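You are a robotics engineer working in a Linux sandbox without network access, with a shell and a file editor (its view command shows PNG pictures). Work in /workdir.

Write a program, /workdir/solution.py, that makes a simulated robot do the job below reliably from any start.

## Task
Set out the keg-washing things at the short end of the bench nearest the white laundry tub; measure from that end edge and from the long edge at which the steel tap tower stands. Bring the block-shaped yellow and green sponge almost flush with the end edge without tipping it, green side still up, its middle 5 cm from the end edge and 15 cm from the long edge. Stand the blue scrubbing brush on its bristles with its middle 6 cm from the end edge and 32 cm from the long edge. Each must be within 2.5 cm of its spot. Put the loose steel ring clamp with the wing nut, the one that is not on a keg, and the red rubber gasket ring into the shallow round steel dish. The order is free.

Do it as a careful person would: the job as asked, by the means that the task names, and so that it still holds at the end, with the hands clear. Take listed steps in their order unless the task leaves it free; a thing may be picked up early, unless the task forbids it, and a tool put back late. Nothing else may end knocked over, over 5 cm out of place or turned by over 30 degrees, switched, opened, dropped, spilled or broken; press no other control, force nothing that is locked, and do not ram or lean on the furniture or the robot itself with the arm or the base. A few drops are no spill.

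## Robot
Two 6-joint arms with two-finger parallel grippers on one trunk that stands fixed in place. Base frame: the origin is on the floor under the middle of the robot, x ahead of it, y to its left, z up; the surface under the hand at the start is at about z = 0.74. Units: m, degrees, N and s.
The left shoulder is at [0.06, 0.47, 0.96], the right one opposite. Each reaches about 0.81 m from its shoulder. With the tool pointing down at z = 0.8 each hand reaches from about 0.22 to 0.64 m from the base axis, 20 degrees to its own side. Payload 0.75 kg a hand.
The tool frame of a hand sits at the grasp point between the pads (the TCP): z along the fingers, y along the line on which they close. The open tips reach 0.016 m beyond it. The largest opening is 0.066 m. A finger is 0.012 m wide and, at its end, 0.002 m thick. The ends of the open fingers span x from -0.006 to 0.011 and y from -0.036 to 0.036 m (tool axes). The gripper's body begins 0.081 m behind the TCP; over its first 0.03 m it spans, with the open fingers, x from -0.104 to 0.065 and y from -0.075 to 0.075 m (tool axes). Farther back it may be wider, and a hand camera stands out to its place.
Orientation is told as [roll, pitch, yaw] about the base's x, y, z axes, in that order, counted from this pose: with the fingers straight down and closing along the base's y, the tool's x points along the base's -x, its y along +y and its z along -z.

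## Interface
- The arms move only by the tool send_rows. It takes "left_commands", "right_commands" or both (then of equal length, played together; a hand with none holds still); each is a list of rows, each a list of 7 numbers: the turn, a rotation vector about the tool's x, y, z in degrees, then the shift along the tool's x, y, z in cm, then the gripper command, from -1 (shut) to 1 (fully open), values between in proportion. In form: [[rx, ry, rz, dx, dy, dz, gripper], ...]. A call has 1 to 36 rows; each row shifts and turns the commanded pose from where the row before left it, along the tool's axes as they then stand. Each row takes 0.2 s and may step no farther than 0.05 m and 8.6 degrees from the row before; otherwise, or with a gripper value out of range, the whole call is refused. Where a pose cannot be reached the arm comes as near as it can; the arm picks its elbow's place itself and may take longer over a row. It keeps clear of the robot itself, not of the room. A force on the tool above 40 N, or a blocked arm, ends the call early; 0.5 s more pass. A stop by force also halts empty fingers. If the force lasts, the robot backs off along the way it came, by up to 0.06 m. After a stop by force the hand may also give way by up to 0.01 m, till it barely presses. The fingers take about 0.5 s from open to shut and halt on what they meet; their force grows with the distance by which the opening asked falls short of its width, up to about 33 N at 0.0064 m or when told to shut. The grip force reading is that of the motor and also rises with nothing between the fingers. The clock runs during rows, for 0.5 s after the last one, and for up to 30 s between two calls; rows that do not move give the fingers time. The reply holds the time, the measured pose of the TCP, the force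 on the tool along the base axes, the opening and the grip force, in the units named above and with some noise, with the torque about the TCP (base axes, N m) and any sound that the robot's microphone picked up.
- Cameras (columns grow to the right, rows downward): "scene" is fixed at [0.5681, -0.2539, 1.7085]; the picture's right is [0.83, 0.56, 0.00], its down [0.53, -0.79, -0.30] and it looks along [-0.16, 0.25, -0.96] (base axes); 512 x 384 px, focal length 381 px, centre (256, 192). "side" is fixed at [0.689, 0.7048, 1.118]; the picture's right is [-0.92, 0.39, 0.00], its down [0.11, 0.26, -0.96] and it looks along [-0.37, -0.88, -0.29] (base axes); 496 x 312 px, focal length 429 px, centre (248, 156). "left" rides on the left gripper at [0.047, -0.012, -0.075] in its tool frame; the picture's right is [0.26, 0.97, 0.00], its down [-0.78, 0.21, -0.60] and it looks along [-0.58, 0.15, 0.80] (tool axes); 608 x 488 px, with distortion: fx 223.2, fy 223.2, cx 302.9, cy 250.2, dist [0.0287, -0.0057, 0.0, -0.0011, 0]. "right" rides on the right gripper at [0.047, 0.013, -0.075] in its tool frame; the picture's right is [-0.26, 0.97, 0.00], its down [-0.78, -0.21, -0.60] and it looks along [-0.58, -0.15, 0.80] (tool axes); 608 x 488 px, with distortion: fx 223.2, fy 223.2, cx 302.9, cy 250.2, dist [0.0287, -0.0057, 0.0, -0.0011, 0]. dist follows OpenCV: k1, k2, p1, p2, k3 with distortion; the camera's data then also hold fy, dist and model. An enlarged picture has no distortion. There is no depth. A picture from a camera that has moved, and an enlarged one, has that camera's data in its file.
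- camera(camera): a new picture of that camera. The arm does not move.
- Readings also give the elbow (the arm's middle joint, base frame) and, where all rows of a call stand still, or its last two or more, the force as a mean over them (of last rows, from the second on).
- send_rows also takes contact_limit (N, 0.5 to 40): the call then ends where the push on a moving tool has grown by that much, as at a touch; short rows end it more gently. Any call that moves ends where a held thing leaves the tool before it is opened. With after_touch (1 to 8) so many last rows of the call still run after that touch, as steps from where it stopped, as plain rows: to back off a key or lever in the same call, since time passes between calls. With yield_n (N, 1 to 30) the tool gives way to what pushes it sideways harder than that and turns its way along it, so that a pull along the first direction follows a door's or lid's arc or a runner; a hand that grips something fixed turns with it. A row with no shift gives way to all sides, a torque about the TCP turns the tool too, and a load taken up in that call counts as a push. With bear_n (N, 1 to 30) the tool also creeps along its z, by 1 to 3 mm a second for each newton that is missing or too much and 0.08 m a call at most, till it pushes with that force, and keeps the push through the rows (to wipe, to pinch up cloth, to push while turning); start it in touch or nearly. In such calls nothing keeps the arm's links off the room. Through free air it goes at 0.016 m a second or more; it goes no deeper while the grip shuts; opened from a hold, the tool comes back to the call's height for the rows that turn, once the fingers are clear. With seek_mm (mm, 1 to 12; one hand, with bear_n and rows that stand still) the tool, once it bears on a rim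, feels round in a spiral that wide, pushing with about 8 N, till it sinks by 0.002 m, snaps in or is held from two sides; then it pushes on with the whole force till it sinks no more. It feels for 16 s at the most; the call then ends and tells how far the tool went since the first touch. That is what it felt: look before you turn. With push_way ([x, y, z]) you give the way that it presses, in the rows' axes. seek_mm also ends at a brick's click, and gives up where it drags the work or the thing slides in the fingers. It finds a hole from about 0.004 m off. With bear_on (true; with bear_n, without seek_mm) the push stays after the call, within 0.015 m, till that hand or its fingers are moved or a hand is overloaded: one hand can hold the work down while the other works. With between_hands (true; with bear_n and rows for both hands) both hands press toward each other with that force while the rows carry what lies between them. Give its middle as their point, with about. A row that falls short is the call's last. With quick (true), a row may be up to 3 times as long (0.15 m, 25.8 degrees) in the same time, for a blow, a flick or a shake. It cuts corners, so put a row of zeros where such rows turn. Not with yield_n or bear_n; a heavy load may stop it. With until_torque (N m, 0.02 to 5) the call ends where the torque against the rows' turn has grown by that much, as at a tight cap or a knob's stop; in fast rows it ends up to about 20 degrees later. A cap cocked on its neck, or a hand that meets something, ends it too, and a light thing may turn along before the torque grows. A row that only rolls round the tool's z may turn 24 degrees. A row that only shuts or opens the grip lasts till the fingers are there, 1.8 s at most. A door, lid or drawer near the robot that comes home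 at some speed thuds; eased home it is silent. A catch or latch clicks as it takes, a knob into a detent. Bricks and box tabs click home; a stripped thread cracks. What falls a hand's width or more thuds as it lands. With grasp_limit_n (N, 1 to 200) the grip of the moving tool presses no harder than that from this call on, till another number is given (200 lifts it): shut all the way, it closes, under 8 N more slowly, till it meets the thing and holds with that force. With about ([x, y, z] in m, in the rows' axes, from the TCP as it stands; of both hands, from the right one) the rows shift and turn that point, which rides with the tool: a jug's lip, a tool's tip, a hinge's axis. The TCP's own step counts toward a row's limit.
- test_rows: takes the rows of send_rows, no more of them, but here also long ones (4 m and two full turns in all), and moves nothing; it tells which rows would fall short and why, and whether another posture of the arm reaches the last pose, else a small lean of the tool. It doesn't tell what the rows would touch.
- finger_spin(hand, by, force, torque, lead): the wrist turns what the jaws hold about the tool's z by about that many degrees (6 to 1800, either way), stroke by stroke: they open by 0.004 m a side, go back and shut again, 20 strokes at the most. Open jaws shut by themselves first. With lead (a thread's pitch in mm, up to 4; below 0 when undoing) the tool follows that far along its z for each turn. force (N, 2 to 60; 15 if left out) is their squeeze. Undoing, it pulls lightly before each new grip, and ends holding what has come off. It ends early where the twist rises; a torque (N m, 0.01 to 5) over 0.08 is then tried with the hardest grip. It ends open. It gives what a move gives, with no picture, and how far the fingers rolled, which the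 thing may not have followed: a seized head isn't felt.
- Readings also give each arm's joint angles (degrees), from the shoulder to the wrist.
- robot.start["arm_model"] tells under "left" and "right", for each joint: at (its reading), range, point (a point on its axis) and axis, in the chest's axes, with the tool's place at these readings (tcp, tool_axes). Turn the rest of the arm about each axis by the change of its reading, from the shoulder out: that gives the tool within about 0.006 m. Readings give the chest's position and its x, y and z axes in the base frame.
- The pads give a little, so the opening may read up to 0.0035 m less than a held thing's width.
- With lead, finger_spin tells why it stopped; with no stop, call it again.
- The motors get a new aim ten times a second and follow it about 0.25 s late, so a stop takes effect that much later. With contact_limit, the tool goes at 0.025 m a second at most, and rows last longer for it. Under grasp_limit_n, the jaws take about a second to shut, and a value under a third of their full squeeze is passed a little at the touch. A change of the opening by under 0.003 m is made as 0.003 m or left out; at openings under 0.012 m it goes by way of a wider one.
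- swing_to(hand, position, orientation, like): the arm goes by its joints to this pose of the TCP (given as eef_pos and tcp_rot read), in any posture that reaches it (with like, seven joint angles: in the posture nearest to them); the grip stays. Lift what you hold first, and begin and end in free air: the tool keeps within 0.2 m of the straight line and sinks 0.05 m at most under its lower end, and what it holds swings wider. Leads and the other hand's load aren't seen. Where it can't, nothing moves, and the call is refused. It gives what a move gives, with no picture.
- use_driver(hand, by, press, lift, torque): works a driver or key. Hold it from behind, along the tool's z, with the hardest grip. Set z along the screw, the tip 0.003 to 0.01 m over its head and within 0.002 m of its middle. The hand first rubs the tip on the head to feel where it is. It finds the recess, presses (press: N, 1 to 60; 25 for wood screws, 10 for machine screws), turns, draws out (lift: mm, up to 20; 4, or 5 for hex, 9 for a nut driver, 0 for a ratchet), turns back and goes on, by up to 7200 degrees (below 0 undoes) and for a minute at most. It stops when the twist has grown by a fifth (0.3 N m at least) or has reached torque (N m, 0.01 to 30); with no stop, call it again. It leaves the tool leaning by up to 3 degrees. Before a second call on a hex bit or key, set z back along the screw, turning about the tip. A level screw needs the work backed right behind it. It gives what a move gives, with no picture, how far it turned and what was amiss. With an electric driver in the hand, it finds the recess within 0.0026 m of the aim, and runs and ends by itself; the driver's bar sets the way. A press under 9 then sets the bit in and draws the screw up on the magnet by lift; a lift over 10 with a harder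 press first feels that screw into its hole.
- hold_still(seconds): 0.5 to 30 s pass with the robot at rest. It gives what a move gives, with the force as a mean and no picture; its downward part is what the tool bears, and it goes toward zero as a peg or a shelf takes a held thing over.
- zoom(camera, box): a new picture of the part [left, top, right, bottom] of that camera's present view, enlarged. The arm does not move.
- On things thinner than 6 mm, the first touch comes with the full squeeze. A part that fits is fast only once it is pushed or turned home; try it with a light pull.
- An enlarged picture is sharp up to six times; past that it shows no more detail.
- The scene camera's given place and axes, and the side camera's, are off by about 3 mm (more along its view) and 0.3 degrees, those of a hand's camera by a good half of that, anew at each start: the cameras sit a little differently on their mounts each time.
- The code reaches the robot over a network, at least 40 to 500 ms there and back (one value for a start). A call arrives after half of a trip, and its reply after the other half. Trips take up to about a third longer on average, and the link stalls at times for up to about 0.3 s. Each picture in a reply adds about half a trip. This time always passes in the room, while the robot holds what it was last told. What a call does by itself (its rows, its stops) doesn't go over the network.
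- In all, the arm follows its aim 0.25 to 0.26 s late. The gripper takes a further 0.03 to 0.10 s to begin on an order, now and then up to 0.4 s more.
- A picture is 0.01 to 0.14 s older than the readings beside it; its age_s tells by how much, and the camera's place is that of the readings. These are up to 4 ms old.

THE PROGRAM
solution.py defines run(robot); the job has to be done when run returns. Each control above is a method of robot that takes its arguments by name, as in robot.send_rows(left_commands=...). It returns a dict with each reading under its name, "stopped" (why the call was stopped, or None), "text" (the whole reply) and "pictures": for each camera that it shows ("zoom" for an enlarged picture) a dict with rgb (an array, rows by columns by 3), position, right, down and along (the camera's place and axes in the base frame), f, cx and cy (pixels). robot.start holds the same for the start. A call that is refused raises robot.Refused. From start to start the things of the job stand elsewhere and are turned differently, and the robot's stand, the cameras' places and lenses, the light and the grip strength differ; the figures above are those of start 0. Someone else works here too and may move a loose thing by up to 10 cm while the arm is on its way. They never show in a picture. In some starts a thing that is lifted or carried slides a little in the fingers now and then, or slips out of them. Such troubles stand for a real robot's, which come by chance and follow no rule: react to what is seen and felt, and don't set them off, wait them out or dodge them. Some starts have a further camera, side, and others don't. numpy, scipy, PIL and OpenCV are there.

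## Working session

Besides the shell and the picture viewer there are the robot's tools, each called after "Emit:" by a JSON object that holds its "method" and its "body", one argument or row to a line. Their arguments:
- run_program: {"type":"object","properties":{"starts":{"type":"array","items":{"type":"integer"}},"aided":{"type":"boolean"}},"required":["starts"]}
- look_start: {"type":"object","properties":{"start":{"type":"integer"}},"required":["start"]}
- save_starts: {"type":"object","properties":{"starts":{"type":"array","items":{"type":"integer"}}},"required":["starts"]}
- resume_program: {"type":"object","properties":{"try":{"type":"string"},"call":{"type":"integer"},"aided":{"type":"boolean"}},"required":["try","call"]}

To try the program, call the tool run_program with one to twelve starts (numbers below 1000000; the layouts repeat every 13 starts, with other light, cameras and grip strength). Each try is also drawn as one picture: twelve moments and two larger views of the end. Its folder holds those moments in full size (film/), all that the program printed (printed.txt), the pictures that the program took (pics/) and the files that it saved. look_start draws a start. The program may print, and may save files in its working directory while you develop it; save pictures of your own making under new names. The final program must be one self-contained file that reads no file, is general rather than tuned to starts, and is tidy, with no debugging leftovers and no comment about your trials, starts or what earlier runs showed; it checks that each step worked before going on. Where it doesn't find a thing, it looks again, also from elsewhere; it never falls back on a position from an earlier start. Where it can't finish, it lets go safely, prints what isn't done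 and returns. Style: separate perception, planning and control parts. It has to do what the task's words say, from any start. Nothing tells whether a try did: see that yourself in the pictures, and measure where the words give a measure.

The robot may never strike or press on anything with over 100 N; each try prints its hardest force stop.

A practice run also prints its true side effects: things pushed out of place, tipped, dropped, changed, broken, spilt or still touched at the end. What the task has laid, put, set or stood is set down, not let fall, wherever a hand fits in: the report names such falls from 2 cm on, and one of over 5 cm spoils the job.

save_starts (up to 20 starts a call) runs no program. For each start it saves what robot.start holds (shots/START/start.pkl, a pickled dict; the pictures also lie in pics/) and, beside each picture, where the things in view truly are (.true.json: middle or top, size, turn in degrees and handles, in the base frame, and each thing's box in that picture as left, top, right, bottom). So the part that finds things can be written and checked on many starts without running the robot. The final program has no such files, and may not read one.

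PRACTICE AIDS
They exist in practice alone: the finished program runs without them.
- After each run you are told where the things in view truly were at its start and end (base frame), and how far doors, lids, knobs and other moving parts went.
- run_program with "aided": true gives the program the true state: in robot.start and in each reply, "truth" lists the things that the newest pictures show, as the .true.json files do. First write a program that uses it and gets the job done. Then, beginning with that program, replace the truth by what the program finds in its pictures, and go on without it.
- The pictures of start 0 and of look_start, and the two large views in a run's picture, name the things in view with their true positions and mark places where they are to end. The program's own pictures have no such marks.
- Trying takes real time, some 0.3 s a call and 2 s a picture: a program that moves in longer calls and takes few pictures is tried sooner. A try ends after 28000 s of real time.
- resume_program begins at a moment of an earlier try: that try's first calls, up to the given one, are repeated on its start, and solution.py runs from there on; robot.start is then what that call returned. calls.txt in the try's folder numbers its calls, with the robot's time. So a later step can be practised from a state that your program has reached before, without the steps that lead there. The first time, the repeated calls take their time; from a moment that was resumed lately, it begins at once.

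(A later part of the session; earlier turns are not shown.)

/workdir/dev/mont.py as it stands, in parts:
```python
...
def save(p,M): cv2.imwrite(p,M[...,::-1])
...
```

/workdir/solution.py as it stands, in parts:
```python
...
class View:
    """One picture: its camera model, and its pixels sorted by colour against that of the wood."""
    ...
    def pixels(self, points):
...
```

Emit:
{"method": "run_program", "body": {
  "starts": [130,131,132,133,135]
}}

```text
start 130: the program ran to its end; ended at 301 s after 192 calls; force stops 0; side effects: none; picture: runs/019_start130/film.png
truly, at the start (base frame, m): sponge middle [0.38, 0.103, 0.756]; bench top [0.55, -0.515, 0.74], turned 90.0 degrees; scrubbing brush middle [0.598, 0.057, 0.782], turned -180.0 degrees; spare clamp middle [0.35, -0.29, 0.749], turned 163.0 degrees; steel parts dish middle [0.626, -0.151, 0.76], turned -105.0 degrees; red spare gasket middle [0.438, -0.214, 0.742], turned 58.0 degrees; spare clamp swing bolt middle [0.302, -0.297, 0.75], turned to 0.1 degrees (shut 0.0, open 95.0); spare clamp jaw middle [0.341, -0.327, 0.749], turned to -0.1 degrees (shut 0.0, open 115.0); small keg clamp jaw middle [0.433, -0.449, 1.057], turned to -0.2 degrees (shut 0.0, open 115.0); spare clamp wing nut middle [0.293, -0.327, 0.75], turned to 45.9 degrees (shut 0.0, open 2520.0); small keg clamp wing nut middle [0.481, -0.441, 1.057], turned to 4.8 degrees (shut 0.0, open 2520.0); small keg gas post middle [0.416, -0.462, 1.081], turned to 0.0 degrees (shut 0.0, open 180.0); small keg cap middle [0.43, -0.471, 0.983], turned 90.0 degrees; small keg clamp swing bolt middle [0.476, -0.472, 1.057], turned to 0.1 degrees (shut 0.0, open 95.0); small keg clamp middle [0.43,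 -0.487, 1.057], turned -8.0 degrees; small keg middle [0.43, -0.47, 0.898], turned 90.0 degrees
truly, at the end (base frame, m): sponge middle [0.422, 0.185, 0.756]; bench top [0.55, -0.515, 0.74], turned 90.0 degrees; scrubbing brush middle [0.596, 0.171, 0.782], turned -179.0 degrees; spare clamp middle [0.607, -0.123, 0.754], turned -139.0 degrees; steel parts dish middle [0.622, -0.146, 0.76], turned -106.0 degrees; red spare gasket middle [0.612, -0.157, 0.744], turned 53.0 degrees; small keg gas post middle [0.416, -0.462, 1.081], turned to 0.0 degrees (shut 0.0, open 180.0); small keg clamp jaw middle [0.433, -0.449, 1.057], turned to -0.2 degrees (shut 0.0, open 115.0); small keg cap middle [0.43, -0.471, 0.983], turned 90.0 degrees; small keg clamp middle [0.43, -0.487, 1.057], turned -8.0 degrees; small keg clamp wing nut middle [0.481, -0.441, 1.057], turned to 4.8 degrees (shut 0.0, open 2520.0); small keg clamp swing bolt middle [0.476, -0.472, 1.057], turned to 0.1 degrees (shut 0.0, open 95.0); small keg middle [0.43, -0.47, 0.898], turned 90.0 degrees
truly, parts that move: spare clamp swing bolt turns from 0 (shut) to 95 (open) degrees: 0.1 at the start, -0 to 0.1 on the way, -0 at the end; spare clamp jaw turns from 0 (shut) to 115 (open) degrees: -0.1 at the start, -0.1 to -0 on the way, -0 at the end; small keg clamp jaw turns from 0 (shut) to 115 (open) degrees: -0.2 at the start, -0.2 to -0.2 on the way, -0.2 at the end; spare clamp wing nut turns from 0 (shut) to 2520 (open) degrees: 45.9 at the start, 45.9 to 47.1 on the way, 47.1 at the end; small keg clamp wing nut turns from 0 (shut) to 2520 (open) degrees: 4.8 at the start, 4.8 to 4.8 on the way, 4.8 at the end; small keg gas post turns from 0 (shut) to 180 (open) degrees: 0 at the start,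 0 to 0 on the way, 0 at the end; small keg clamp swing bolt turns from 0 (shut) to 95 (open) degrees: 0.1 at the start, 0.1 to 0.1 on the way, 0.1 at the end; dial turns from 0 (shut) to 355 (open) degrees: 0 at the start, 0 to 0 on the way, 0 at the end
clamp: the clamp is not where it was | all done

start 131: the program ran to its end; ended at 242 s after 157 calls; force stops 0; side effects: none; picture: runs/019_start131/film.png
truly, at the start (base frame, m): sponge middle [0.397, 0.13, 0.756]; bench top [0.55, -0.465, 0.74], turned 90.0 degrees; scrubbing brush middle [0.59, 0.116, 0.782], turned -180.0 degrees; spare clamp middle [0.319, -0.115, 0.749], turned 172.0 degrees; steel parts dish middle [0.596, -0.095, 0.76], turned 10.0 degrees; red spare gasket middle [0.426, -0.132, 0.742], turned 159.0 degrees; spare clamp swing bolt middle [0.273, -0.129, 0.749], turned to 0.1 degrees (shut 0.0, open 95.0); spare clamp wing nut middle [0.269, -0.16, 0.749], turned to 45.8 degrees (shut 0.0, open 2520.0); spare clamp jaw middle [0.317, -0.152, 0.749], turned to -0.1 degrees (shut 0.0, open 115.0); small keg middle [0.43, -0.42, 0.898], turned 90.0 degrees
truly, at the end (base frame, m): sponge middle [0.415, 0.233, 0.756]; bench top [0.55, -0.465, 0.74], turned 90.0 degrees; scrubbing brush middle [0.596, 0.222, 0.782], turned 179.0 degrees; spare clamp middle [0.61, -0.115, 0.753], turned 48.0 degrees; steel parts dish middle [0.594, -0.094, 0.76], turned 12.0 degrees; red spare gasket middle [0.571, -0.091, 0.744], turned -176.0 degrees; small keg middle [0.43, -0.42, 0.898], turned 90.0 degrees
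truly, parts that move: spare clamp swing bolt turns from 0 (shut) to 95 (open) degrees: 0.1 at the start, -0 to 0.1 on the way, -0 at the end; spare clamp wing nut turns from 0 (shut) to 2520 (open) degrees: 45.8 at the start, 45.8 to 47.1 on the way, 47.1 at the end; spare clamp jaw turns from 0 (shut) to 115 (open) degrees: -0.1 at the start, -0.1 to -0 on the way, -0 at the end; dial turns from 0 (shut) to 355 (open) degrees: 0 at the start, 0 to 0 on the way, 0 at the end; spare clamp washer slides from 0 (shut) to 10 (open) mm: 0.2 at the start, 0.2 to 0.2 on the way, 0.2 at the end; kitchen scale tare button slides from 0 (shut) to 2 (open) mm: -0 at the start, -0 to -0 on the way, -0 at the end
all done

start 132: the program ran to its end; ended at 229 s after 156 calls; force stops 0; side effects: none; picture: runs/019_start132/film.png
truly, at the start (base frame, m): sponge middle [0.42, 0.146, 0.756]; bench top [0.55, -0.465, 0.74], turned 90.0 degrees; scrubbing brush middle [0.573, 0.105, 0.782], turned -180.0 degrees; spare clamp middle [0.35, -0.145, 0.749], turned -164.0 degrees; steel parts dish middle [0.585, -0.073, 0.76], turned -174.0 degrees; red spare gasket middle [0.334, -0.011, 0.742], turned 57.0 degrees; spare clamp swing bolt middle [0.314, -0.178, 0.75], turned to 0.1 degrees (shut 0.0, open 95.0); spare clamp jaw middle [0.363, -0.181, 0.749], turned to -0.1 degrees (shut 0.0, open 115.0); spare clamp wing nut middle [0.322, -0.207, 0.75], turned to 45.8 degrees (shut 0.0, open 2520.0); small keg clamp jaw middle [0.433, -0.399, 1.057], turned to -0.2 degrees (shut 0.0, open 115.0); small keg clamp wing nut middle [0.481, -0.391, 1.057], turned to 4.7 degrees (shut 0.0, open 2520.0); small keg gas post middle [0.417, -0.412, 1.081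], turned to 0.0 degrees (shut 0.0, open 180.0); small keg cap middle [0.43, -0.421, 0.983], turned 90.0 degrees; small keg clamp middle [0.43, -0.436, 1.057], turned -8.0 degrees; small keg middle [0.43, -0.42, 0.898], turned 90.0 degrees; small keg beer post middle [0.455, -0.448, 1.194], turned to 0.0 degrees (shut 0.0, open 180.0)
truly, at the end (base frame, m): sponge middle [0.427, 0.232, 0.756]; bench top [0.55, -0.465, 0.74], turned 90.0 degrees; scrubbing brush middle [0.592, 0.224, 0.782], turned -180.0 degrees; spare clamp middle [0.559, -0.064, 0.756], turned -104.0 degrees; steel parts dish middle [0.587, -0.074, 0.76], turned -174.0 degrees; red spare gasket middle [0.565, -0.077, 0.744], turned 83.0 degrees; small keg gas post middle [0.417, -0.412, 1.081], turned to 0.0 degrees (shut 0.0, open 180.0); small keg clamp jaw middle [0.433, -0.399, 1.057], turned to -0.2 degrees (shut 0.0, open 115.0); small keg cap middle [0.43, -0.421, 0.983], turned 90.0 degrees; small keg clamp middle [0.43, -0.436, 1.057], turned -8.0 degrees; small keg clamp wing nut middle [0.481, -0.391, 1.057], turned to 4.7 degrees (shut 0.0, open 2520.0); small keg middle [0.43, -0.42, 0.898], turned 90.0 degrees; small keg beer post middle [0.455, -0.448, 1.194], turned to 0.0 degrees (shut 0.0, open 180.0)
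truly, parts that move: spare clamp swing bolt turns from 0 (shut) to 95 (open) degrees: 0.1 at the start, -0 to 0.1 on the way, -0 at the end; spare clamp jaw turns from 0 (shut) to 115 (open) degrees: -0.1 at the start, -0.1 to -0 on the way, -0 at the end; spare clamp wing nut turns from 0 (shut) to 2520 (open) degrees: 45.8 at the start, 45.8 to 46.8 on the way, 46.8 at the end; small keg clamp jaw turns from 0 (shut) to 115 (open) degrees: -0.2 at the start, -0.2 to -0.2 on the way, -0.2 at the end; small keg clamp wing nut turns from 0 (shut) to 2520 (open) degrees: 4.7 at the start, 4.7 to 4.7 on the way, 4.7 at the end; small keg gas post turns from 0 (shut) to 180 (open) degrees: 0 at the start, 0 to 0 on the way, 0 at the end; small keg beer post turns from 0 (shut) to 180 (open) degrees: 0 at the start, 0 to 0 on the way, 0 at the end; spare clamp washer slides from 0 (shut) to 10 (open) mm: 0.2 at the start, 0.2 to 0.2 on the way, 0.2 at the end
all done

start 133: the program ran to its end; ended at 265 s after 177 calls; force stops 0; side effects: none; picture: runs/019_start133/film.png
truly, at the start (base frame, m): sponge middle [0.327, 0.14, 0.756]; bench top [0.55, -0.515, 0.74], turned 90.0 degrees; scrubbing brush middle [0.541, 0.093, 0.782], turned -180.0 degrees; spare clamp middle [0.329, -0.162, 0.749], turned -134.0 degrees; steel parts dish middle [0.521, -0.248, 0.76], turned -1.0 degrees; red spare gasket middle [0.326, -0.097, 0.742], turned -47.0 degrees; spare clamp jaw middle [0.358, -0.186, 0.749], turned to -0.1 degrees (shut 0.0, open 115.0); spare clamp swing bolt middle [0.313, -0.208, 0.75], turned to 0.1 degrees (shut 0.0, open 95.0); spare clamp wing nut middle [0.336, -0.23, 0.75], turned to 46.1 degrees (shut 0.0, open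 2520.0); small keg clamp jaw middle [0.433, -0.449, 1.057], turned to -0.2 degrees (shut 0.0, open 115.0); small keg clamp wing nut middle [0.481, -0.441, 1.057], turned to 4.7 degrees (shut 0.0, open 2520.0); small keg gas post middle [0.417, -0.462, 1.081], turned to 0.0 degrees (shut 0.0, open 180.0); small keg cap middle [0.43, -0.471, 0.983], turned 90.0 degrees; small keg middle [0.43, -0.47, 0.898], turned 90.0 degrees; small keg clamp swing bolt middle [0.476, -0.471, 1.057], turned to 0.1 degrees (shut 0.0, open 95.0); small keg clamp middle [0.43, -0.486, 1.057], turned -8.0 degrees
truly, at the end (base frame, m): sponge middle [0.419, 0.187, 0.756]; bench top [0.55, -0.515, 0.74], turned 90.0 degrees; scrubbing brush middle [0.592, 0.18, 0.782], turned -179.0 degrees; spare clamp middle [0.491, -0.238, 0.753], turned -106.0 degrees; steel parts dish middle [0.52, -0.25, 0.76], turned -2.0 degrees; red spare gasket middle [0.52, -0.25, 0.744], turned -45.0 degrees; small keg gas post middle [0.417, -0.462, 1.081], turned to 0.0 degrees (shut 0.0, open 180.0); small keg clamp jaw middle [0.433, -0.449, 1.057], turned to -0.2 degrees (shut 0.0, open 115.0); small keg cap middle [0.43, -0.471, 0.983], turned 90.0 degrees; small keg clamp middle [0.43, -0.486, 1.057], turned -8.0 degrees; small keg clamp wing nut middle [0.481, -0.441, 1.057], turned to 4.7 degrees (shut 0.0, open 2520.0); small keg clamp swing bolt middle [0.476, -0.471, 1.057], turned to 0.1 degrees (shut 0.0, open 95.0); small keg middle [0.43, -0.47, 0.898], turned 90.0 degrees
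truly, parts that move: spare clamp jaw turns from 0 (shut) to 115 (open) degrees: -0.1 at the start, -0.1 to -0 on the way, -0 at the end; spare clamp swing bolt turns from 0 (shut) to 95 (open) degrees: 0.1 at the start, -0 to 0.1 on the way, -0 at the end; spare clamp wing nut turns from 0 (shut) to 2520 (open) degrees: 46.1 at the start, 46.1 to 47 on the way, 47 at the end; small keg clamp jaw turns from 0 (shut) to 115 (open) degrees: -0.2 at the start, -0.2 to -0.2 on the way, -0.2 at the end; small keg clamp wing nut turns from 0 (shut) to 2520 (open) degrees: 4.7 at the start, 4.7 to 4.7 on the way, 4.7 at the end; small keg gas post turns from 0 (shut) to 180 (open) degrees: 0 at the start, 0 to 0 on the way, 0 at the end; small keg clamp swing bolt turns from 0 (shut) to 95 (open) degrees: 0.1 at the start, 0.1 to 0.1 on the way, 0.1 at the end; spare clamp washer slides from 0 (shut) to 10 (open) mm: 0.2 at the start, 0.2 to 0.2 on the way, 0.2 at the end
all done

start 135: the program ran to its end; ended at 241 s after 160 calls; force stops 0; side effects: none; picture: runs/019_start135/film.png
truly, at the start (base frame, m): sponge middle [0.467, 0.125, 0.756]; bench top [0.55, -0.465, 0.74], turned 90.0 degrees; scrubbing brush middle [0.642, 0.112, 0.782], turned -180.0 degrees; spare clamp middle [0.388, -0.093, 0.749], turned 166.0 degrees; steel parts dish middle [0.6, -0.067, 0.76], turned -145.0 degrees; red spare gasket middle [0.301, 0.043, 0.742], turned -118.0 degrees; spare clamp swing bolt middle [0.34, -0.103, 0.75], turned to 0.1 degrees (shut 0.0, open 95.0); spare clamp wing nut middle [0.333, -0.133, 0.75], turned to 45.9 degrees (shut 0.0, open 2520.0); spare clamp jaw middle [0.381, -0.13, 0.749], turned to -0.1 degrees (shut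 0.0, open 115.0); small keg clamp jaw middle [0.433, -0.399, 1.057], turned to -0.2 degrees (shut 0.0, open 115.0); small keg gas post middle [0.416, -0.412, 1.081], turned to 0.0 degrees (shut 0.0, open 180.0); small keg clamp wing nut middle [0.481, -0.391, 1.057], turned to 4.8 degrees (shut 0.0, open 2520.0); small keg cap middle [0.43, -0.421, 0.983], turned 90.0 degrees; small keg clamp middle [0.43, -0.437, 1.057], turned -8.0 degrees; small keg middle [0.43, -0.42, 0.898], turned 90.0 degrees; small keg beer post middle [0.455, -0.448, 1.194], turned to 0.0 degrees (shut 0.0, open 180.0)
truly, at the end (base frame, m): sponge middle [0.424, 0.236, 0.756]; bench top [0.55, -0.465, 0.74], turned 90.0 degrees; scrubbing brush middle [0.592, 0.227, 0.782], turned 179.0 degrees; spare clamp middle [0.615, -0.084, 0.753], turned 58.0 degrees; steel parts dish middle [0.595, -0.067, 0.76], turned -145.0 degrees; red spare gasket middle [0.584, -0.07, 0.744], turned -105.0 degrees; small keg gas post middle [0.416, -0.412, 1.081], turned to 0.0 degrees (shut 0.0, open 180.0); small keg clamp jaw middle [0.433, -0.399, 1.057], turned to -0.2 degrees (shut 0.0, open 115.0); small keg cap middle [0.43, -0.421, 0.983], turned 90.0 degrees; small keg clamp middle [0.43, -0.437, 1.057], turned -8.0 degrees; small keg clamp wing nut middle [0.481, -0.391, 1.057], turned to 4.8 degrees (shut 0.0, open 2520.0); small keg middle [0.43, -0.42, 0.898], turned 90.0 degrees; small keg beer post middle [0.455, -0.448, 1.194], turned to 0.0 degrees (shut 0.0, open 180.0)
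truly, parts that move: spare clamp swing bolt turns from 0 (shut) to 95 (open) degrees: 0.1 at the start, 0 to 0.1 on the way, -0 at the end; spare clamp wing nut turns from 0 (shut) to 2520 (open) degrees: 45.9 at the start, 45.9 to 47 on the way, 47 at the end; spare clamp jaw turns from 0 (shut) to 115 (open) degrees: -0.1 at the start, -0.1 to -0 on the way, -0 at the end; small keg clamp jaw turns from 0 (shut) to 115 (open) degrees: -0.2 at the start, -0.2 to -0.2 on the way, -0.2 at the end; small keg gas post turns from 0 (shut) to 180 (open) degrees: 0 at the start, 0 to 0 on the way, 0 at the end; small keg clamp wing nut turns from 0 (shut) to 2520 (open) degrees: 4.8 at the start, 4.8 to 4.8 on the way, 4.8 at the end; small keg beer post turns from 0 (shut) to 180 (open) degrees: 0 at the start, 0 to 0 on the way, 0 at the end; spare clamp washer slides from 0 (shut) to 10 (open) mm: 0.2 at the start, 0.2 to 0.2 on the way, 0.2 at the end
all done
```

Emit:
{"method": "run_program", "body": {
  "starts": [136,137,139,141,38]
}}

```text
start 136: the program ran to its end; ended at 301 s after 193 calls; force stops 0; side effects: none; picture: runs/020_start136/film.png
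truly, at the start (base frame, m): sponge middle [0.383, 0.184, 0.756]; bench top [0.55, -0.465, 0.74], turned 90.0 degrees; scrubbing brush middle [0.627, 0.124, 0.782], turned -180.0 degrees; spare clamp middle [0.345, -0.205, 0.749], turned 79.0 degrees; steel parts dish middle [0.572, -0.203, 0.76], turned 173.0 degrees; red spare gasket middle [0.366, -0.051, 0.742], turned 179.0 degrees; spare clamp washer middle [0.321, -0.156, 0.75], slid to 0.0002 (shut 0.0, open 0.01); spare clamp swing bolt middle [0.333, -0.158, 0.75], turned to 0.1 degrees (shut 0.0, open 95.0); spare clamp wing nut middle [0.302, -0.152, 0.75], turned to 46.1 degrees (shut 0.0, open 2520.0); spare clamp jaw middle [0.308, -0.201, 0.749], turned to -0.1 degrees (shut 0.0, open 115.0); small keg clamp jaw middle [0.433, -0.399, 1.057], turned to -0.2 degrees (shut 0.0, open 115.0); small keg clamp wing nut middle [0.481, -0.391, 1.057], turned to 4.7 degrees (shut 0.0, open 2520.0); small keg gas post middle [0.417, -0.412, 1.081], turned to 0.0 degrees (shut 0.0, open 180.0); small keg cap middle [0.43, -0.421, 0.983], turned 90.0 degrees; small keg clamp middle [0.43, -0.436, 1.057], turned -8.0 degrees; small keg middle [0.43, -0.42, 0.898], turned 90.0 degrees
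truly, at the end (base frame, m): sponge middle [0.42, 0.233, 0.756]; bench top [0.55, -0.465, 0.74], turned 90.0 degrees; scrubbing brush middle [0.593, 0.221, 0.782], turned 179.0 degrees; spare clamp middle [0.542, -0.21, 0.755], turned -61.0 degrees; steel parts dish middle [0.57, -0.199, 0.76], turned 173.0 degrees; red spare gasket middle [0.548, -0.191, 0.744], turned 157.0 degrees; small keg gas post middle [0.417, -0.412, 1.081], turned to 0.0 degrees (shut 0.0, open 180.0); small keg clamp jaw middle [0.433, -0.399, 1.057], turned to -0.2 degrees (shut 0.0, open 115.0); small keg cap middle [0.43, -0.421, 0.983], turned 90.0 degrees; small keg clamp middle [0.43, -0.436, 1.057], turned -8.0 degrees; small keg clamp wing nut middle [0.481, -0.391, 1.057], turned to 4.7 degrees (shut 0.0, open 2520.0); small keg middle [0.43, -0.42, 0.898], turned 90.0 degrees
truly, parts that move: spare clamp washer slides from 0 (shut) to 10 (open) mm: 0.2 at the start, 0.2 to 0.2 on the way, 0.2 at the end; spare clamp swing bolt turns from 0 (shut) to 95 (open) degrees: 0.1 at the start, -0 to 0.1 on the way, -0 at the end; spare clamp wing nut turns from 0 (shut) to 2520 (open) degrees: 46.1 at the start, 46.1 to 47.2 on the way, 47.2 at the end; spare clamp jaw turns from 0 (shut) to 115 (open) degrees: -0.1 at the start, -0.1 to -0 on the way, -0 at the end; small keg clamp jaw turns from 0 (shut) to 115 (open) degrees: -0.2 at the start, -0.2 to -0.2 on the way, -0.2 at the end; small keg clamp wing nut turns from 0 (shut) to 2520 (open) degrees: 4.7 at the start, 4.7 to 4.7 on the way, 4.7 at the end; small keg gas post turns from 0 (shut) to 180 (open) degrees: 0 at the start, 0 to 0 on the way, 0 at the end; kitchen scale tare button slides from 0 (shut) to 2 (open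) mm: -0 at the start, -0 to -0 on the way, -0 at the end
gasket: the gasket is not where it was | all done

start 137: the program ran to its end; ended at 435 s after 270 calls; force stops 0; side effects: none; picture: runs/020_start137/film.png
truly, at the start (base frame, m): sponge middle [0.444, 0.02, 0.756]; bench top [0.55, -0.465, 0.74], turned 90.0 degrees; scrubbing brush middle [0.51, 0.115, 0.782], turned -180.0 degrees; spare clamp middle [0.397, -0.223, 0.749], turned 144.0 degrees; steel parts dish middle [0.595, -0.072, 0.76], turned -88.0 degrees; red spare gasket middle [0.406, -0.111, 0.742], turned 54.0 degrees; spare clamp swing bolt middle [0.349, -0.215, 0.75], turned to 0.1 degrees (shut 0.0, open 95.0); spare clamp wing nut middle [0.331, -0.24, 0.75], turned to 46.0 degrees (shut 0.0, open 2520.0); small keg clamp jaw middle [0.433, -0.399, 1.057], turned to -0.2 degrees (shut 0.0, open 115.0); small keg gas post middle [0.417, -0.412, 1.081], turned to 0.0 degrees (shut 0.0, open 180.0); spare clamp jaw middle [0.377, -0.256, 0.749], turned to -0.1 degrees (shut 0.0, open 115.0); small keg clamp wing nut middle [0.481, -0.391, 1.057], turned to 4.8 degrees (shut 0.0, open 2520.0); small keg cap middle [0.43, -0.421, 0.983], turned 90.0 degrees; small keg clamp middle [0.43, -0.436, 1.057], turned -8.0 degrees; small keg middle [0.43, -0.42, 0.898], turned 90.0 degrees
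truly, at the end (base frame, m): sponge middle [0.426, 0.23, 0.756]; bench top [0.55, -0.465, 0.74], turned 90.0 degrees; scrubbing brush middle [0.595, 0.224, 0.782], turned -180.0 degrees; spare clamp middle [0.565, -0.061, 0.756], turned -113.0 degrees; steel parts dish middle [0.592, -0.075, 0.76], turned -89.0 degrees; red spare gasket middle [0.569, -0.073, 0.744], turned 96.0 degrees; small keg gas post middle [0.417, -0.412, 1.081], turned to 0.0 degrees (shut 0.0, open 180.0); small keg clamp jaw middle [0.433, -0.399, 1.057], turned to -0.2 degrees (shut 0.0, open 115.0); small keg cap middle [0.43, -0.421, 0.983], turned 90.0 degrees; small keg clamp middle [0.43, -0.436, 1.057], turned -8.0 degrees; small keg clamp wing nut middle [0.481, -0.391, 1.057], turned to 4.8 degrees (shut 0.0, open 2520.0); small keg middle [0.43, -0.42, 0.898], turned 90.0 degrees
truly, parts that move: spare clamp swing bolt turns from 0 (shut) to 95 (open) degrees: 0.1 at the start, -0 to 0.1 on the way, -0 at the end; spare clamp wing nut turns from 0 (shut) to 2520 (open) degrees: 46 at the start, 46 to 47.1 on the way, 47.1 at the end; small keg clamp jaw turns from 0 (shut) to 115 (open) degrees: -0.2 at the start, -0.2 to -0.2 on the way, -0.2 at the end; small keg gas post turns from 0 (shut) to 180 (open) degrees: 0 at the start, 0 to 0 on the way, 0 at the end; spare clamp jaw turns from 0 (shut) to 115 (open) degrees: -0.1 at the start, -0.1 to -0 on the way, -0 at the end; small keg clamp wing nut turns from 0 (shut) to 2520 (open) degrees: 4.8 at the start, 4.8 to 4.8 on the way, 4.8 at the end; dial turns from 0 (shut) to 355 (open) degrees: 0 at the start, 0 to 0 on the way, 0 at the end; spare clamp washer slides from 0 (shut) to 10 (open) mm: 0.2 at the start, 0.2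 to 0.2 on the way, 0.2 at the end
not found: gasket | not found: gasket | not found: gasket | not found: gasket | not found: gasket | not done: gasket

start 139: the program ran to its end; ended at 275 s after 183 calls; force stops 0; side effects: none; picture: runs/020_start139/film.png
truly, at the start (base frame, m): sponge middle [0.435, 0.009, 0.756]; bench top [0.6, -0.515, 0.74], turned 90.0 degrees; scrubbing brush middle [0.58, 0.034, 0.782], turned -180.0 degrees; spare clamp middle [0.483, -0.187, 0.749], turned 58.0 degrees; steel parts dish middle [0.645, -0.237, 0.76], turned 170.0 degrees; red spare gasket middle [0.363, -0.161, 0.742], turned 131.0 degrees; small keg clamp jaw middle [0.483, -0.449, 1.057], turned to -0.2 degrees (shut 0.0, open 115.0); small keg gas post middle [0.466, -0.462, 1.081], turned to 0.0 degrees (shut 0.0, open 180.0); small keg clamp wing nut middle [0.531, -0.441, 1.057], turned to 4.8 degrees (shut 0.0, open 2520.0); spare clamp jaw middle [0.45, -0.169, 0.749], turned to -0.1 degrees (shut 0.0, open 115.0); small keg cap middle [0.48, -0.471, 0.983], turned 90.0 degrees; spare clamp wing nut middle [0.462, -0.122, 0.75], turned to 46.0 degrees (shut 0.0, open 2520.0); small keg clamp middle [0.48, -0.487, 1.057], turned -8.0 degrees; spare clamp swing bolt middle [0.488, -0.139, 0.75], turned to 0.1 degrees (shut 0.0, open 95.0); small keg clamp swing bolt middle [0.526, -0.472, 1.057], turned to 0.1 degrees (shut 0.0, open 95.0); small keg middle [0.48, -0.47, 0.898], turned 90.0 degrees
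truly, at the end (base frame, m): sponge middle [0.474, 0.178, 0.756]; bench top [0.6, -0.515, 0.74], turned 90.0 degrees; scrubbing brush middle [0.643, 0.174, 0.782], turned 180.0 degrees; spare clamp middle [0.614, -0.247, 0.753], turned -60.0 degrees; steel parts dish middle [0.642, -0.234, 0.76], turned 169.0 degrees; red spare gasket middle [0.636, -0.23, 0.744], turned 124.0 degrees; small keg gas post middle [0.466, -0.462, 1.081], turned to 0.0 degrees (shut 0.0, open 180.0); small keg clamp jaw middle [0.483, -0.449, 1.057], turned to -0.2 degrees (shut 0.0, open 115.0)
truly, parts that move: small keg clamp jaw turns from 0 (shut) to 115 (open) degrees: -0.2 at the start, -0.2 to -0.2 on the way, -0.2 at the end; small keg gas post turns from 0 (shut) to 180 (open) degrees: 0 at the start, 0 to 0 on the way, 0 at the end; small keg clamp wing nut turns from 0 (shut) to 2520 (open) degrees: 4.8 at the start, 4.8 to 4.8 on the way, 4.8 at the end; spare clamp jaw turns from 0 (shut) to 115 (open) degrees: -0.1 at the start, -0.1 to -0 on the way, -0 at the end; spare clamp wing nut turns from 0 (shut) to 2520 (open) degrees: 46 at the start, 46 to 47 on the way, 47 at the end; spare clamp swing bolt turns from 0 (shut) to 95 (open) degrees: 0.1 at the start, -0 to 0.1 on the way, -0 at the end; small keg clamp swing bolt turns from 0 (shut) to 95 (open) degrees: 0.1 at the start, 0.1 to 0.1 on the way, 0.1 at the end; spare clamp washer slides from 0 (shut) to 10 (open) mm: 0.2 at the start, 0.2 to 0.2 on the way, 0.2 at the end
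all done

start 141: the program ran to its end; ended at 343 s after 184 calls; force stops 0; side effects: none; picture: runs/020_start141/film.png
truly, at the start (base frame, m): sponge middle [0.344, 0.13, 0.756]; bench top [0.55, -0.465, 0.74], turned 90.0 degrees; scrubbing brush middle [0.572, 0.055, 0.782], turned -180.0 degrees; spare clamp middle [0.427, -0.124, 0.749], turned -111.0 degrees; steel parts dish middle [0.583, -0.123, 0.76], turned -67.0 degrees; red spare gasket middle [0.313, -0.117, 0.742], turned -149.0 degrees; small keg clamp jaw middle [0.433, -0.399, 1.057], turned to -0.2 degrees (shut 0.0, open 115.0); small keg gas post middle [0.416, -0.412, 1.081], turned to 0.0 degrees (shut 0.0, open 180.0); small keg clamp wing nut middle [0.481, -0.391, 1.057], turned to 4.8 degrees (shut 0.0, open 2520.0); small keg cap middle [0.43, -0.421, 0.983], turned 90.0 degrees; small keg clamp middle [0.43, -0.437, 1.057], turned -8.0 degrees; small keg clamp swing bolt middle [0.476, -0.422, 1.057], turned to 0.1 degrees (shut 0.0, open 95.0); spare clamp swing bolt middle [0.431, -0.172, 0.75], turned to 0.1 degrees (shut 0.0, open 95.0); spare clamp jaw middle [0.463, -0.135, 0.749], turned to -0.1 degrees (shut 0.0, open 115.0); spare clamp wing nut middle [0.46, -0.184, 0.75], turned to 45.8 degrees (shut 0.0, open 2520.0); small keg middle [0.43, -0.42, 0.898], turned 90.0 degrees
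truly, at the end (base frame, m): sponge middle [0.419, 0.232, 0.756]; bench top [0.55, -0.465, 0.74], turned 90.0 degrees; scrubbing brush middle [0.6, 0.219, 0.782], turned 178.0 degrees; spare clamp middle [0.556, -0.144, 0.753], turned -39.0 degrees; steel parts dish middle [0.58, -0.121, 0.76], turned -68.0 degrees; red spare gasket middle [0.573, -0.12, 0.745], turned -162.0 degrees; small keg gas post middle [0.416, -0.412, 1.081], turned to 0.0 degrees (shut 0.0, open 180.0); small keg clamp jaw middle [0.433, -0.399, 1.057], turned to -0.2 degrees (shut 0.0, open 115.0); small keg cap middle [0.43, -0.421, 0.983], turned 90.0 degrees; small keg clamp middle [0.43, -0.437, 1.057], turned -8.0 degrees; small keg clamp wing nut middle [0.481, -0.391, 1.057], turned to 4.8 degrees (shut 0.0, open 2520.0); small keg clamp swing bolt middle [0.476, -0.422, 1.057], turned to 0.1 degrees (shut 0.0, open 95.0); small keg middle [0.43, -0.42, 0.898], turned 90.0 degrees
truly, parts that move: small keg clamp jaw turns from 0 (shut) to 115 (open) degrees: -0.2 at the start, -0.2 to -0.2 on the way, -0.2 at the end; small keg gas post turns from 0 (shut) to 180 (open) degrees: 0 at the start, 0 to 0 on the way, 0 at the end; small keg clamp wing nut turns from 0 (shut) to 2520 (open) degrees: 4.8 at the start, 4.8 to 4.8 on the way, 4.8 at the end; small keg clamp swing bolt turns from 0 (shut) to 95 (open) degrees: 0.1 at the start, 0.1 to 0.1 on the way, 0.1 at the end; spare clamp swing bolt turns from 0 (shut) to 95 (open) degrees: 0.1 at the start, -0 to 0.1 on the way, -0 at the end; spare clamp jaw turns from 0 (shut) to 115 (open) degrees: -0.1 at the start, -0.1 to -0 on the way, -0 at the end; spare clamp wing nut turns from 0 (shut) to 2520 (open) degrees: 45.8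 at the start, 45.8 to 47.1 on the way, 47.1 at the end; dial turns from 0 (shut) to 355 (open) degrees: 0 at the start, 0 to 0 on the way, 0 at the end
all done

start 38: the program ran to its end; ended at 337 s after 189 calls; force stops 0; side effects: none; picture: runs/020_start38/film.png
truly, at the start (base frame, m): sponge middle [0.345, 0.092, 0.756]; scrubbing brush middle [0.602, 0.058, 0.782], turned -180.0 degrees; spare clamp middle [0.4, -0.184, 0.749], turned -158.0 degrees; steel parts dish middle [0.625, -0.148, 0.76], turned -87.0 degrees; red spare gasket middle [0.445, -0.046, 0.742], turned 140.0 degrees; spare clamp swing bolt middle [0.368, -0.221, 0.75], turned to 0.1 degrees (shut 0.0, open 95.0); spare clamp jaw middle [0.417, -0.218, 0.749], turned to -0.1 degrees (shut 0.0, open 115.0); spare clamp wing nut middle [0.379, -0.249, 0.75], turned to 45.9 degrees (shut 0.0, open 2520.0); small keg clamp jaw middle [0.433, -0.399, 1.057], turned to -0.2 degrees (shut 0.0, open 115.0); small keg gas post middle [0.416, -0.412, 1.081], turned to 0.0 degrees (shut 0.0, open 180.0); small keg clamp wing nut middle [0.481, -0.391, 1.057], turned to 4.7 degrees (shut 0.0, open 2520.0); small keg cap middle [0.43, -0.421, 0.983], turned 90.0 degrees; small keg middle [0.43, -0.42, 0.898], turned 90.0 degrees; spanner middle [0.775, 0.13, 0.745], turned 96.0 degrees
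truly, at the end (base frame, m): sponge middle [0.421, 0.233, 0.756]; scrubbing brush middle [0.597, 0.22, 0.782], turned 179.0 degrees; spare clamp middle [0.604, -0.111, 0.756], turned -144.0 degrees; steel parts dish middle [0.62, -0.138, 0.76], turned -90.0 degrees; red spare gasket middle [0.599, -0.124, 0.744], turned 137.0 degrees; small keg gas post middle [0.416, -0.412, 1.081], turned to 0.0 degrees (shut 0.0, open 180.0); small keg clamp jaw middle [0.433, -0.399, 1.057], turned to -0.2 degrees (shut 0.0, open 115.0); small keg cap middle [0.43, -0.421, 0.983], turned 90.0 degrees; small keg clamp wing nut middle [0.481, -0.391, 1.057], turned to 4.7 degrees (shut 0.0, open 2520.0); small keg middle [0.43, -0.42, 0.898], turned 90.0 degrees
truly, parts that move: spare clamp swing bolt turns from 0 (shut) to 95 (open) degrees: 0.1 at the start, -0 to 0.1 on the way, -0 at the end; spare clamp jaw turns from 0 (shut) to 115 (open) degrees: -0.1 at the start, -0.1 to -0 on the way, -0 at the end; spare clamp wing nut turns from 0 (shut) to 2520 (open) degrees: 45.9 at the start, 45.9 to 47.2 on the way, 47.2 at the end; small keg clamp jaw turns from 0 (shut) to 115 (open) degrees: -0.2 at the start, -0.2 to -0.2 on the way, -0.2 at the end; small keg gas post turns from 0 (shut) to 180 (open) degrees: 0 at the start, 0 to 0 on the way, 0 at the end; small keg clamp wing nut turns from 0 (shut) to 2520 (open) degrees: 4.7 at the start, 4.7 to 4.7 on the way, 4.7 at the end; dial turns from 0 (shut) to 355 (open) degrees: 0 at the start, 0 to 0 on the way, 0 at the end; spare clamp washer slides from 0 (shut) to 10 (open) mm: 0.2 at the start, 0.2 to 0.2 on the way, 0.2 at the end
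all done
```

```bash
cd /workdir && cut -c1-170 runs/020_start137/trace.txt | head -50; ls runs/020_start137/pics | grep scene.png | head -3; grep -h restate runs/019*/trace.txt runs/020*/trace.txt; awk '{d=$2-p; if(d>8) print $1,d,$4; p=$2}' runs/020_start141/calls.txt;  awk '{d=$2-p; if(d>8) print $1,d,$4; p=$2}' runs/020_start38/calls.txt
```

```text
  survey scene k=[ 439 -411]/0/0.88 d=[602 -66]/0/0.97 g=[ 415 -104]/0/1.00 c=[ 400 -231]/146/0.94 b=[516 121]/0/1.00 s=[452  27]/0/0.99 set()
  MOVE gasket right [ 409. -130.] [ 0. 26.  0.] [589. -84.] [ 25.  38. -10.] 3.7
  sight dish score=0.63 d=[-4. -8.] turn=[ 0.5  0.5 -0. ] off=[11.7  6.8 -3.2] match=0.91
  sight gasket score=0.86 d=[-2.  2.] turn=[-0.4  0.1 -0. ] off=[ 0.4 -0.4  2.7] match=1.00
  sight gasket score=0.69 d=[2. 0.] turn=[-0.1 -0.6  0.1] off=[-2.9 -0.5 -0.6] match=1.00
  touch 2
  grip gasket 0.0089
  below 0.39 [0. 0.]
  reach None
  survey scene k=[ 439 -411]/0/0.88 d=[603 -65]/0/0.96 c=[ 400 -231]/146/0.94 b=[516 121]/0/1.00 s=[452  27]/0/0.99 set()
  survey scene k=[ 439 -411]/0/0.88 d=[603 -65]/0/0.96 c=[ 400 -231]/146/0.94 b=[516 121]/0/1.00 s=[452  27]/0/0.99 set()
  survey side k=[ 439 -411]/0/0.88 d=[603 -65]/0/0.96 c=[ 400 -231]/146/0.94 b=[516 121]/0/1.00 s=[452  27]/0/0.99 set()
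  survey (0.22, -0.14, 1.1, -15, 12, 0) k=[ 439 -411]/0/0.88 d=[603 -65]/0/0.96 c=[ 400 -231]/146/0.94 b=[516 121]/0/1.00 s=[452  27]/0/0.99 set()
  survey (0.27, 0.24, 1.02, 0, 5, 0) k=[ 439 -411]/0/0.88 d=[603 -65]/0/0.96 c=[ 400 -231]/146/0.94 b=[516 121]/0/1.00 s=[452  27]/0/0.99 set()
  survey (0.4, 0.1, 1.02, -20, 20, 0) k=[ 439 -411]/0/0.88 d=[603 -65]/0/0.96 c=[ 400 -231]/146/0.94 b=[516 121]/0/1.00 s=[452  27]/0/0.99 set()
  survey (0.42, -0.06, 1.02, 0, 15, 0) k=[ 439 -411]/0/0.88 d=[603 -65]/0/0.96 c=[ 400 -231]/146/0.94 b=[516 121]/0/1.00 s=[452  27]/0/0.99 set()
not found: gasket
  MOVE clamp right [ 433. -227.] [-84.  38.   0.] [581. -33.] [25. 38. 10.] 9.1
  sight dish score=0.66 d=[ 0. -6.] turn=[0.3 0.1 0.8] off=[ 8.6  5.4 -5. ] match=0.94
  sight clamp score=0.71 d=[-4.  0.] turn=[-1.  -1.7 -0.8] off=[2.4 2.9 2.8] match=0.83
  sight clamp score=0.58 d=[-2.  0.] turn=[ 0.3 -1.1  0.4] off=[-0.2  0.4  0.4] match=0.81
  touch 2
  grip clamp 0.0099
  below 0.26 [0. 0.]
  reach None
  survey scene k=[ 439 -411]/0/0.88 d=[599 -70]/0/0.97 b=[516 121]/0/1.00 s=[451  27]/0/0.99 {'clamp'}
  survey scene k=[ 439 -411]/0/0.88 d=[599 -70]/0/0.97 b=[516 121]/0/1.00 s=[451  27]/0/0.99 {'clamp'}
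  survey side k=[ 439 -411]/0/0.88 d=[599 -70]/0/0.97 b=[516 121]/0/1.00 s=[451  27]/0/0.99 {'clamp'}
  survey (0.22, -0.14, 1.1, -15, 12, 0) k=[ 439 -411]/0/0.88 d=[599 -70]/0/0.97 b=[516 121]/0/1.00 s=[451  27]/0/0.99 {'clamp'}
  survey (0.27, 0.24, 1.02, 0, 5, 0) k=[ 439 -411]/0/0.88 d=[599 -70]/0/0.97 b=[516 121]/0/1.00 s=[451  27]/0/0.99 {'clamp'}
  survey (0.4, 0.1, 1.02, -20, 20, 0) k=[ 439 -411]/0/0.88 d=[599 -70]/0/0.97 b=[516 121]/0/1.00 s=[451  27]/0/0.99 {'clamp'}
  survey (0.42, -0.06, 1.02, 0, 15, 0) k=[ 439 -411]/0/0.88 d=[599 -70]/0/0.97 b=[516 121]/0/1.00 s=[451  27]/0/0.99 {'clamp'}
not found: gasket
  MOVE brush left [522. 121.] [ 0. 20. -5.] [606. 230.] [ 0. 20. -5.] 0.5
  sight brush score=0.72 d=[-4.  0.] turn=[ 0.4 -1.5 -2.7] off=[ 6.3 -0.7  5.6] match=1.00
  sight brush score=0.85 d=[4. 0.] turn=[ 0.   0.4 -0.2] off=[ 0.8  0.2 -0.5] match=1.00
  reach None
  grip brush 0.0224
  touch 0
  survey scene k=[ 439 -411]/0/0.88 d=[599 -70]/0/0.97 b=[600 230]/0/1.00 s=[452  26]/1/0.98 {'clamp'}
  survey scene k=[ 439 -411]/0/0.88 d=[599 -70]/0/0.97 b=[600 230]/0/1.00 s=[452  26]/1/0.98 {'clamp'}
  survey side k=[ 439 -411]/0/0.88 d=[599 -70]/0/0.97 b=[600 230]/0/1.00 s=[452  26]/1/0.98 {'clamp'}
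  survey (0.22, -0.14, 1.1, -15, 12, 0) k=[ 439 -411]/0/0.88 d=[599 -70]/0/0.97 b=[600 230]/0/1.00 s=[452  26]/1/0.98 {'clamp'}
  survey (0.27, 0.24, 1.02, 0, 5, 0) k=[ 439 -411]/0/0.88 d=[599 -70]/0/0.97 b=[600 230]/0/1.00 s=[452  26]/1/0.98 {'clamp'}
  survey (0.4, 0.1, 1.02, -20, 20, 0) k=[ 439 -411]/0/0.88 d=[599 -70]/0/0.97 b=[600 230]/0/1.00 s=[452  26]/1/0.98 {'clamp'}
  survey (0.42, -0.06, 1.02, 0, 15, 0) k=[ 439 -411]/0/0.88 d=[599 -70]/0/0.97 b=[600 230]/0/1.00 s=[452  26]/1/0.98 {'clamp'}
not found: gasket
  MOVE sponge right [450. -37.] [-89. -25.  10.] [449.  -4.] [-90. -25.  10.] 0.8
  sight sponge score=0.96 d=[-8. -6.] turn=[ 1.1 -0.4 -1.3] off=[5.8 3.3 0.5] match=1.00
  sight sponge score=0.91 d=[ 0. -2.] turn=[-0.9  0.6  0.2] off=[1.5 2.3 0.5] match=1.00
000_scene.png
006_scene.png
063_scene.png
6 10.3 send_rows
140 8.4 send_rows
8 8.8 send_rows
141 8.7 send_rows
161 8.1 send_rows
```

```bash
cd /workdir && python - <<'E'
from PIL import Image
import pickle,numpy as np
L=pickle.load(open('runs/020_start137/log.pkl','rb'))
cams=[e for e in L if e[0]=='camera']
k=[i for i,e in enumerate(cams) if e[2]=='scene'][1]
W=Image.new('RGB',(1500,760))
import sys; sys.path.insert(0,'.')
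import solution as S
for i,e in enumerate([cams[k]]+cams[k+2:k+7]):
    pic=e[4]['pictures'][e[2]]
    im=Image.fromarray(pic['rgb'])
    if i==0:
        v=S.View(pic); u,w=v.pixels(np.array([0.603,-0.065,0.75]))
        im=im.crop((int(u)-50,int(w)-38,int(u)+50,int(w)+38)).resize((500,380),Image.BICUBIC)
    else: im.thumbnail((500,380))
    W.paste(im,((i%3)*500,(i//3)*380))
W.save('pics/t.png')
E
```

```text
(no output)
```

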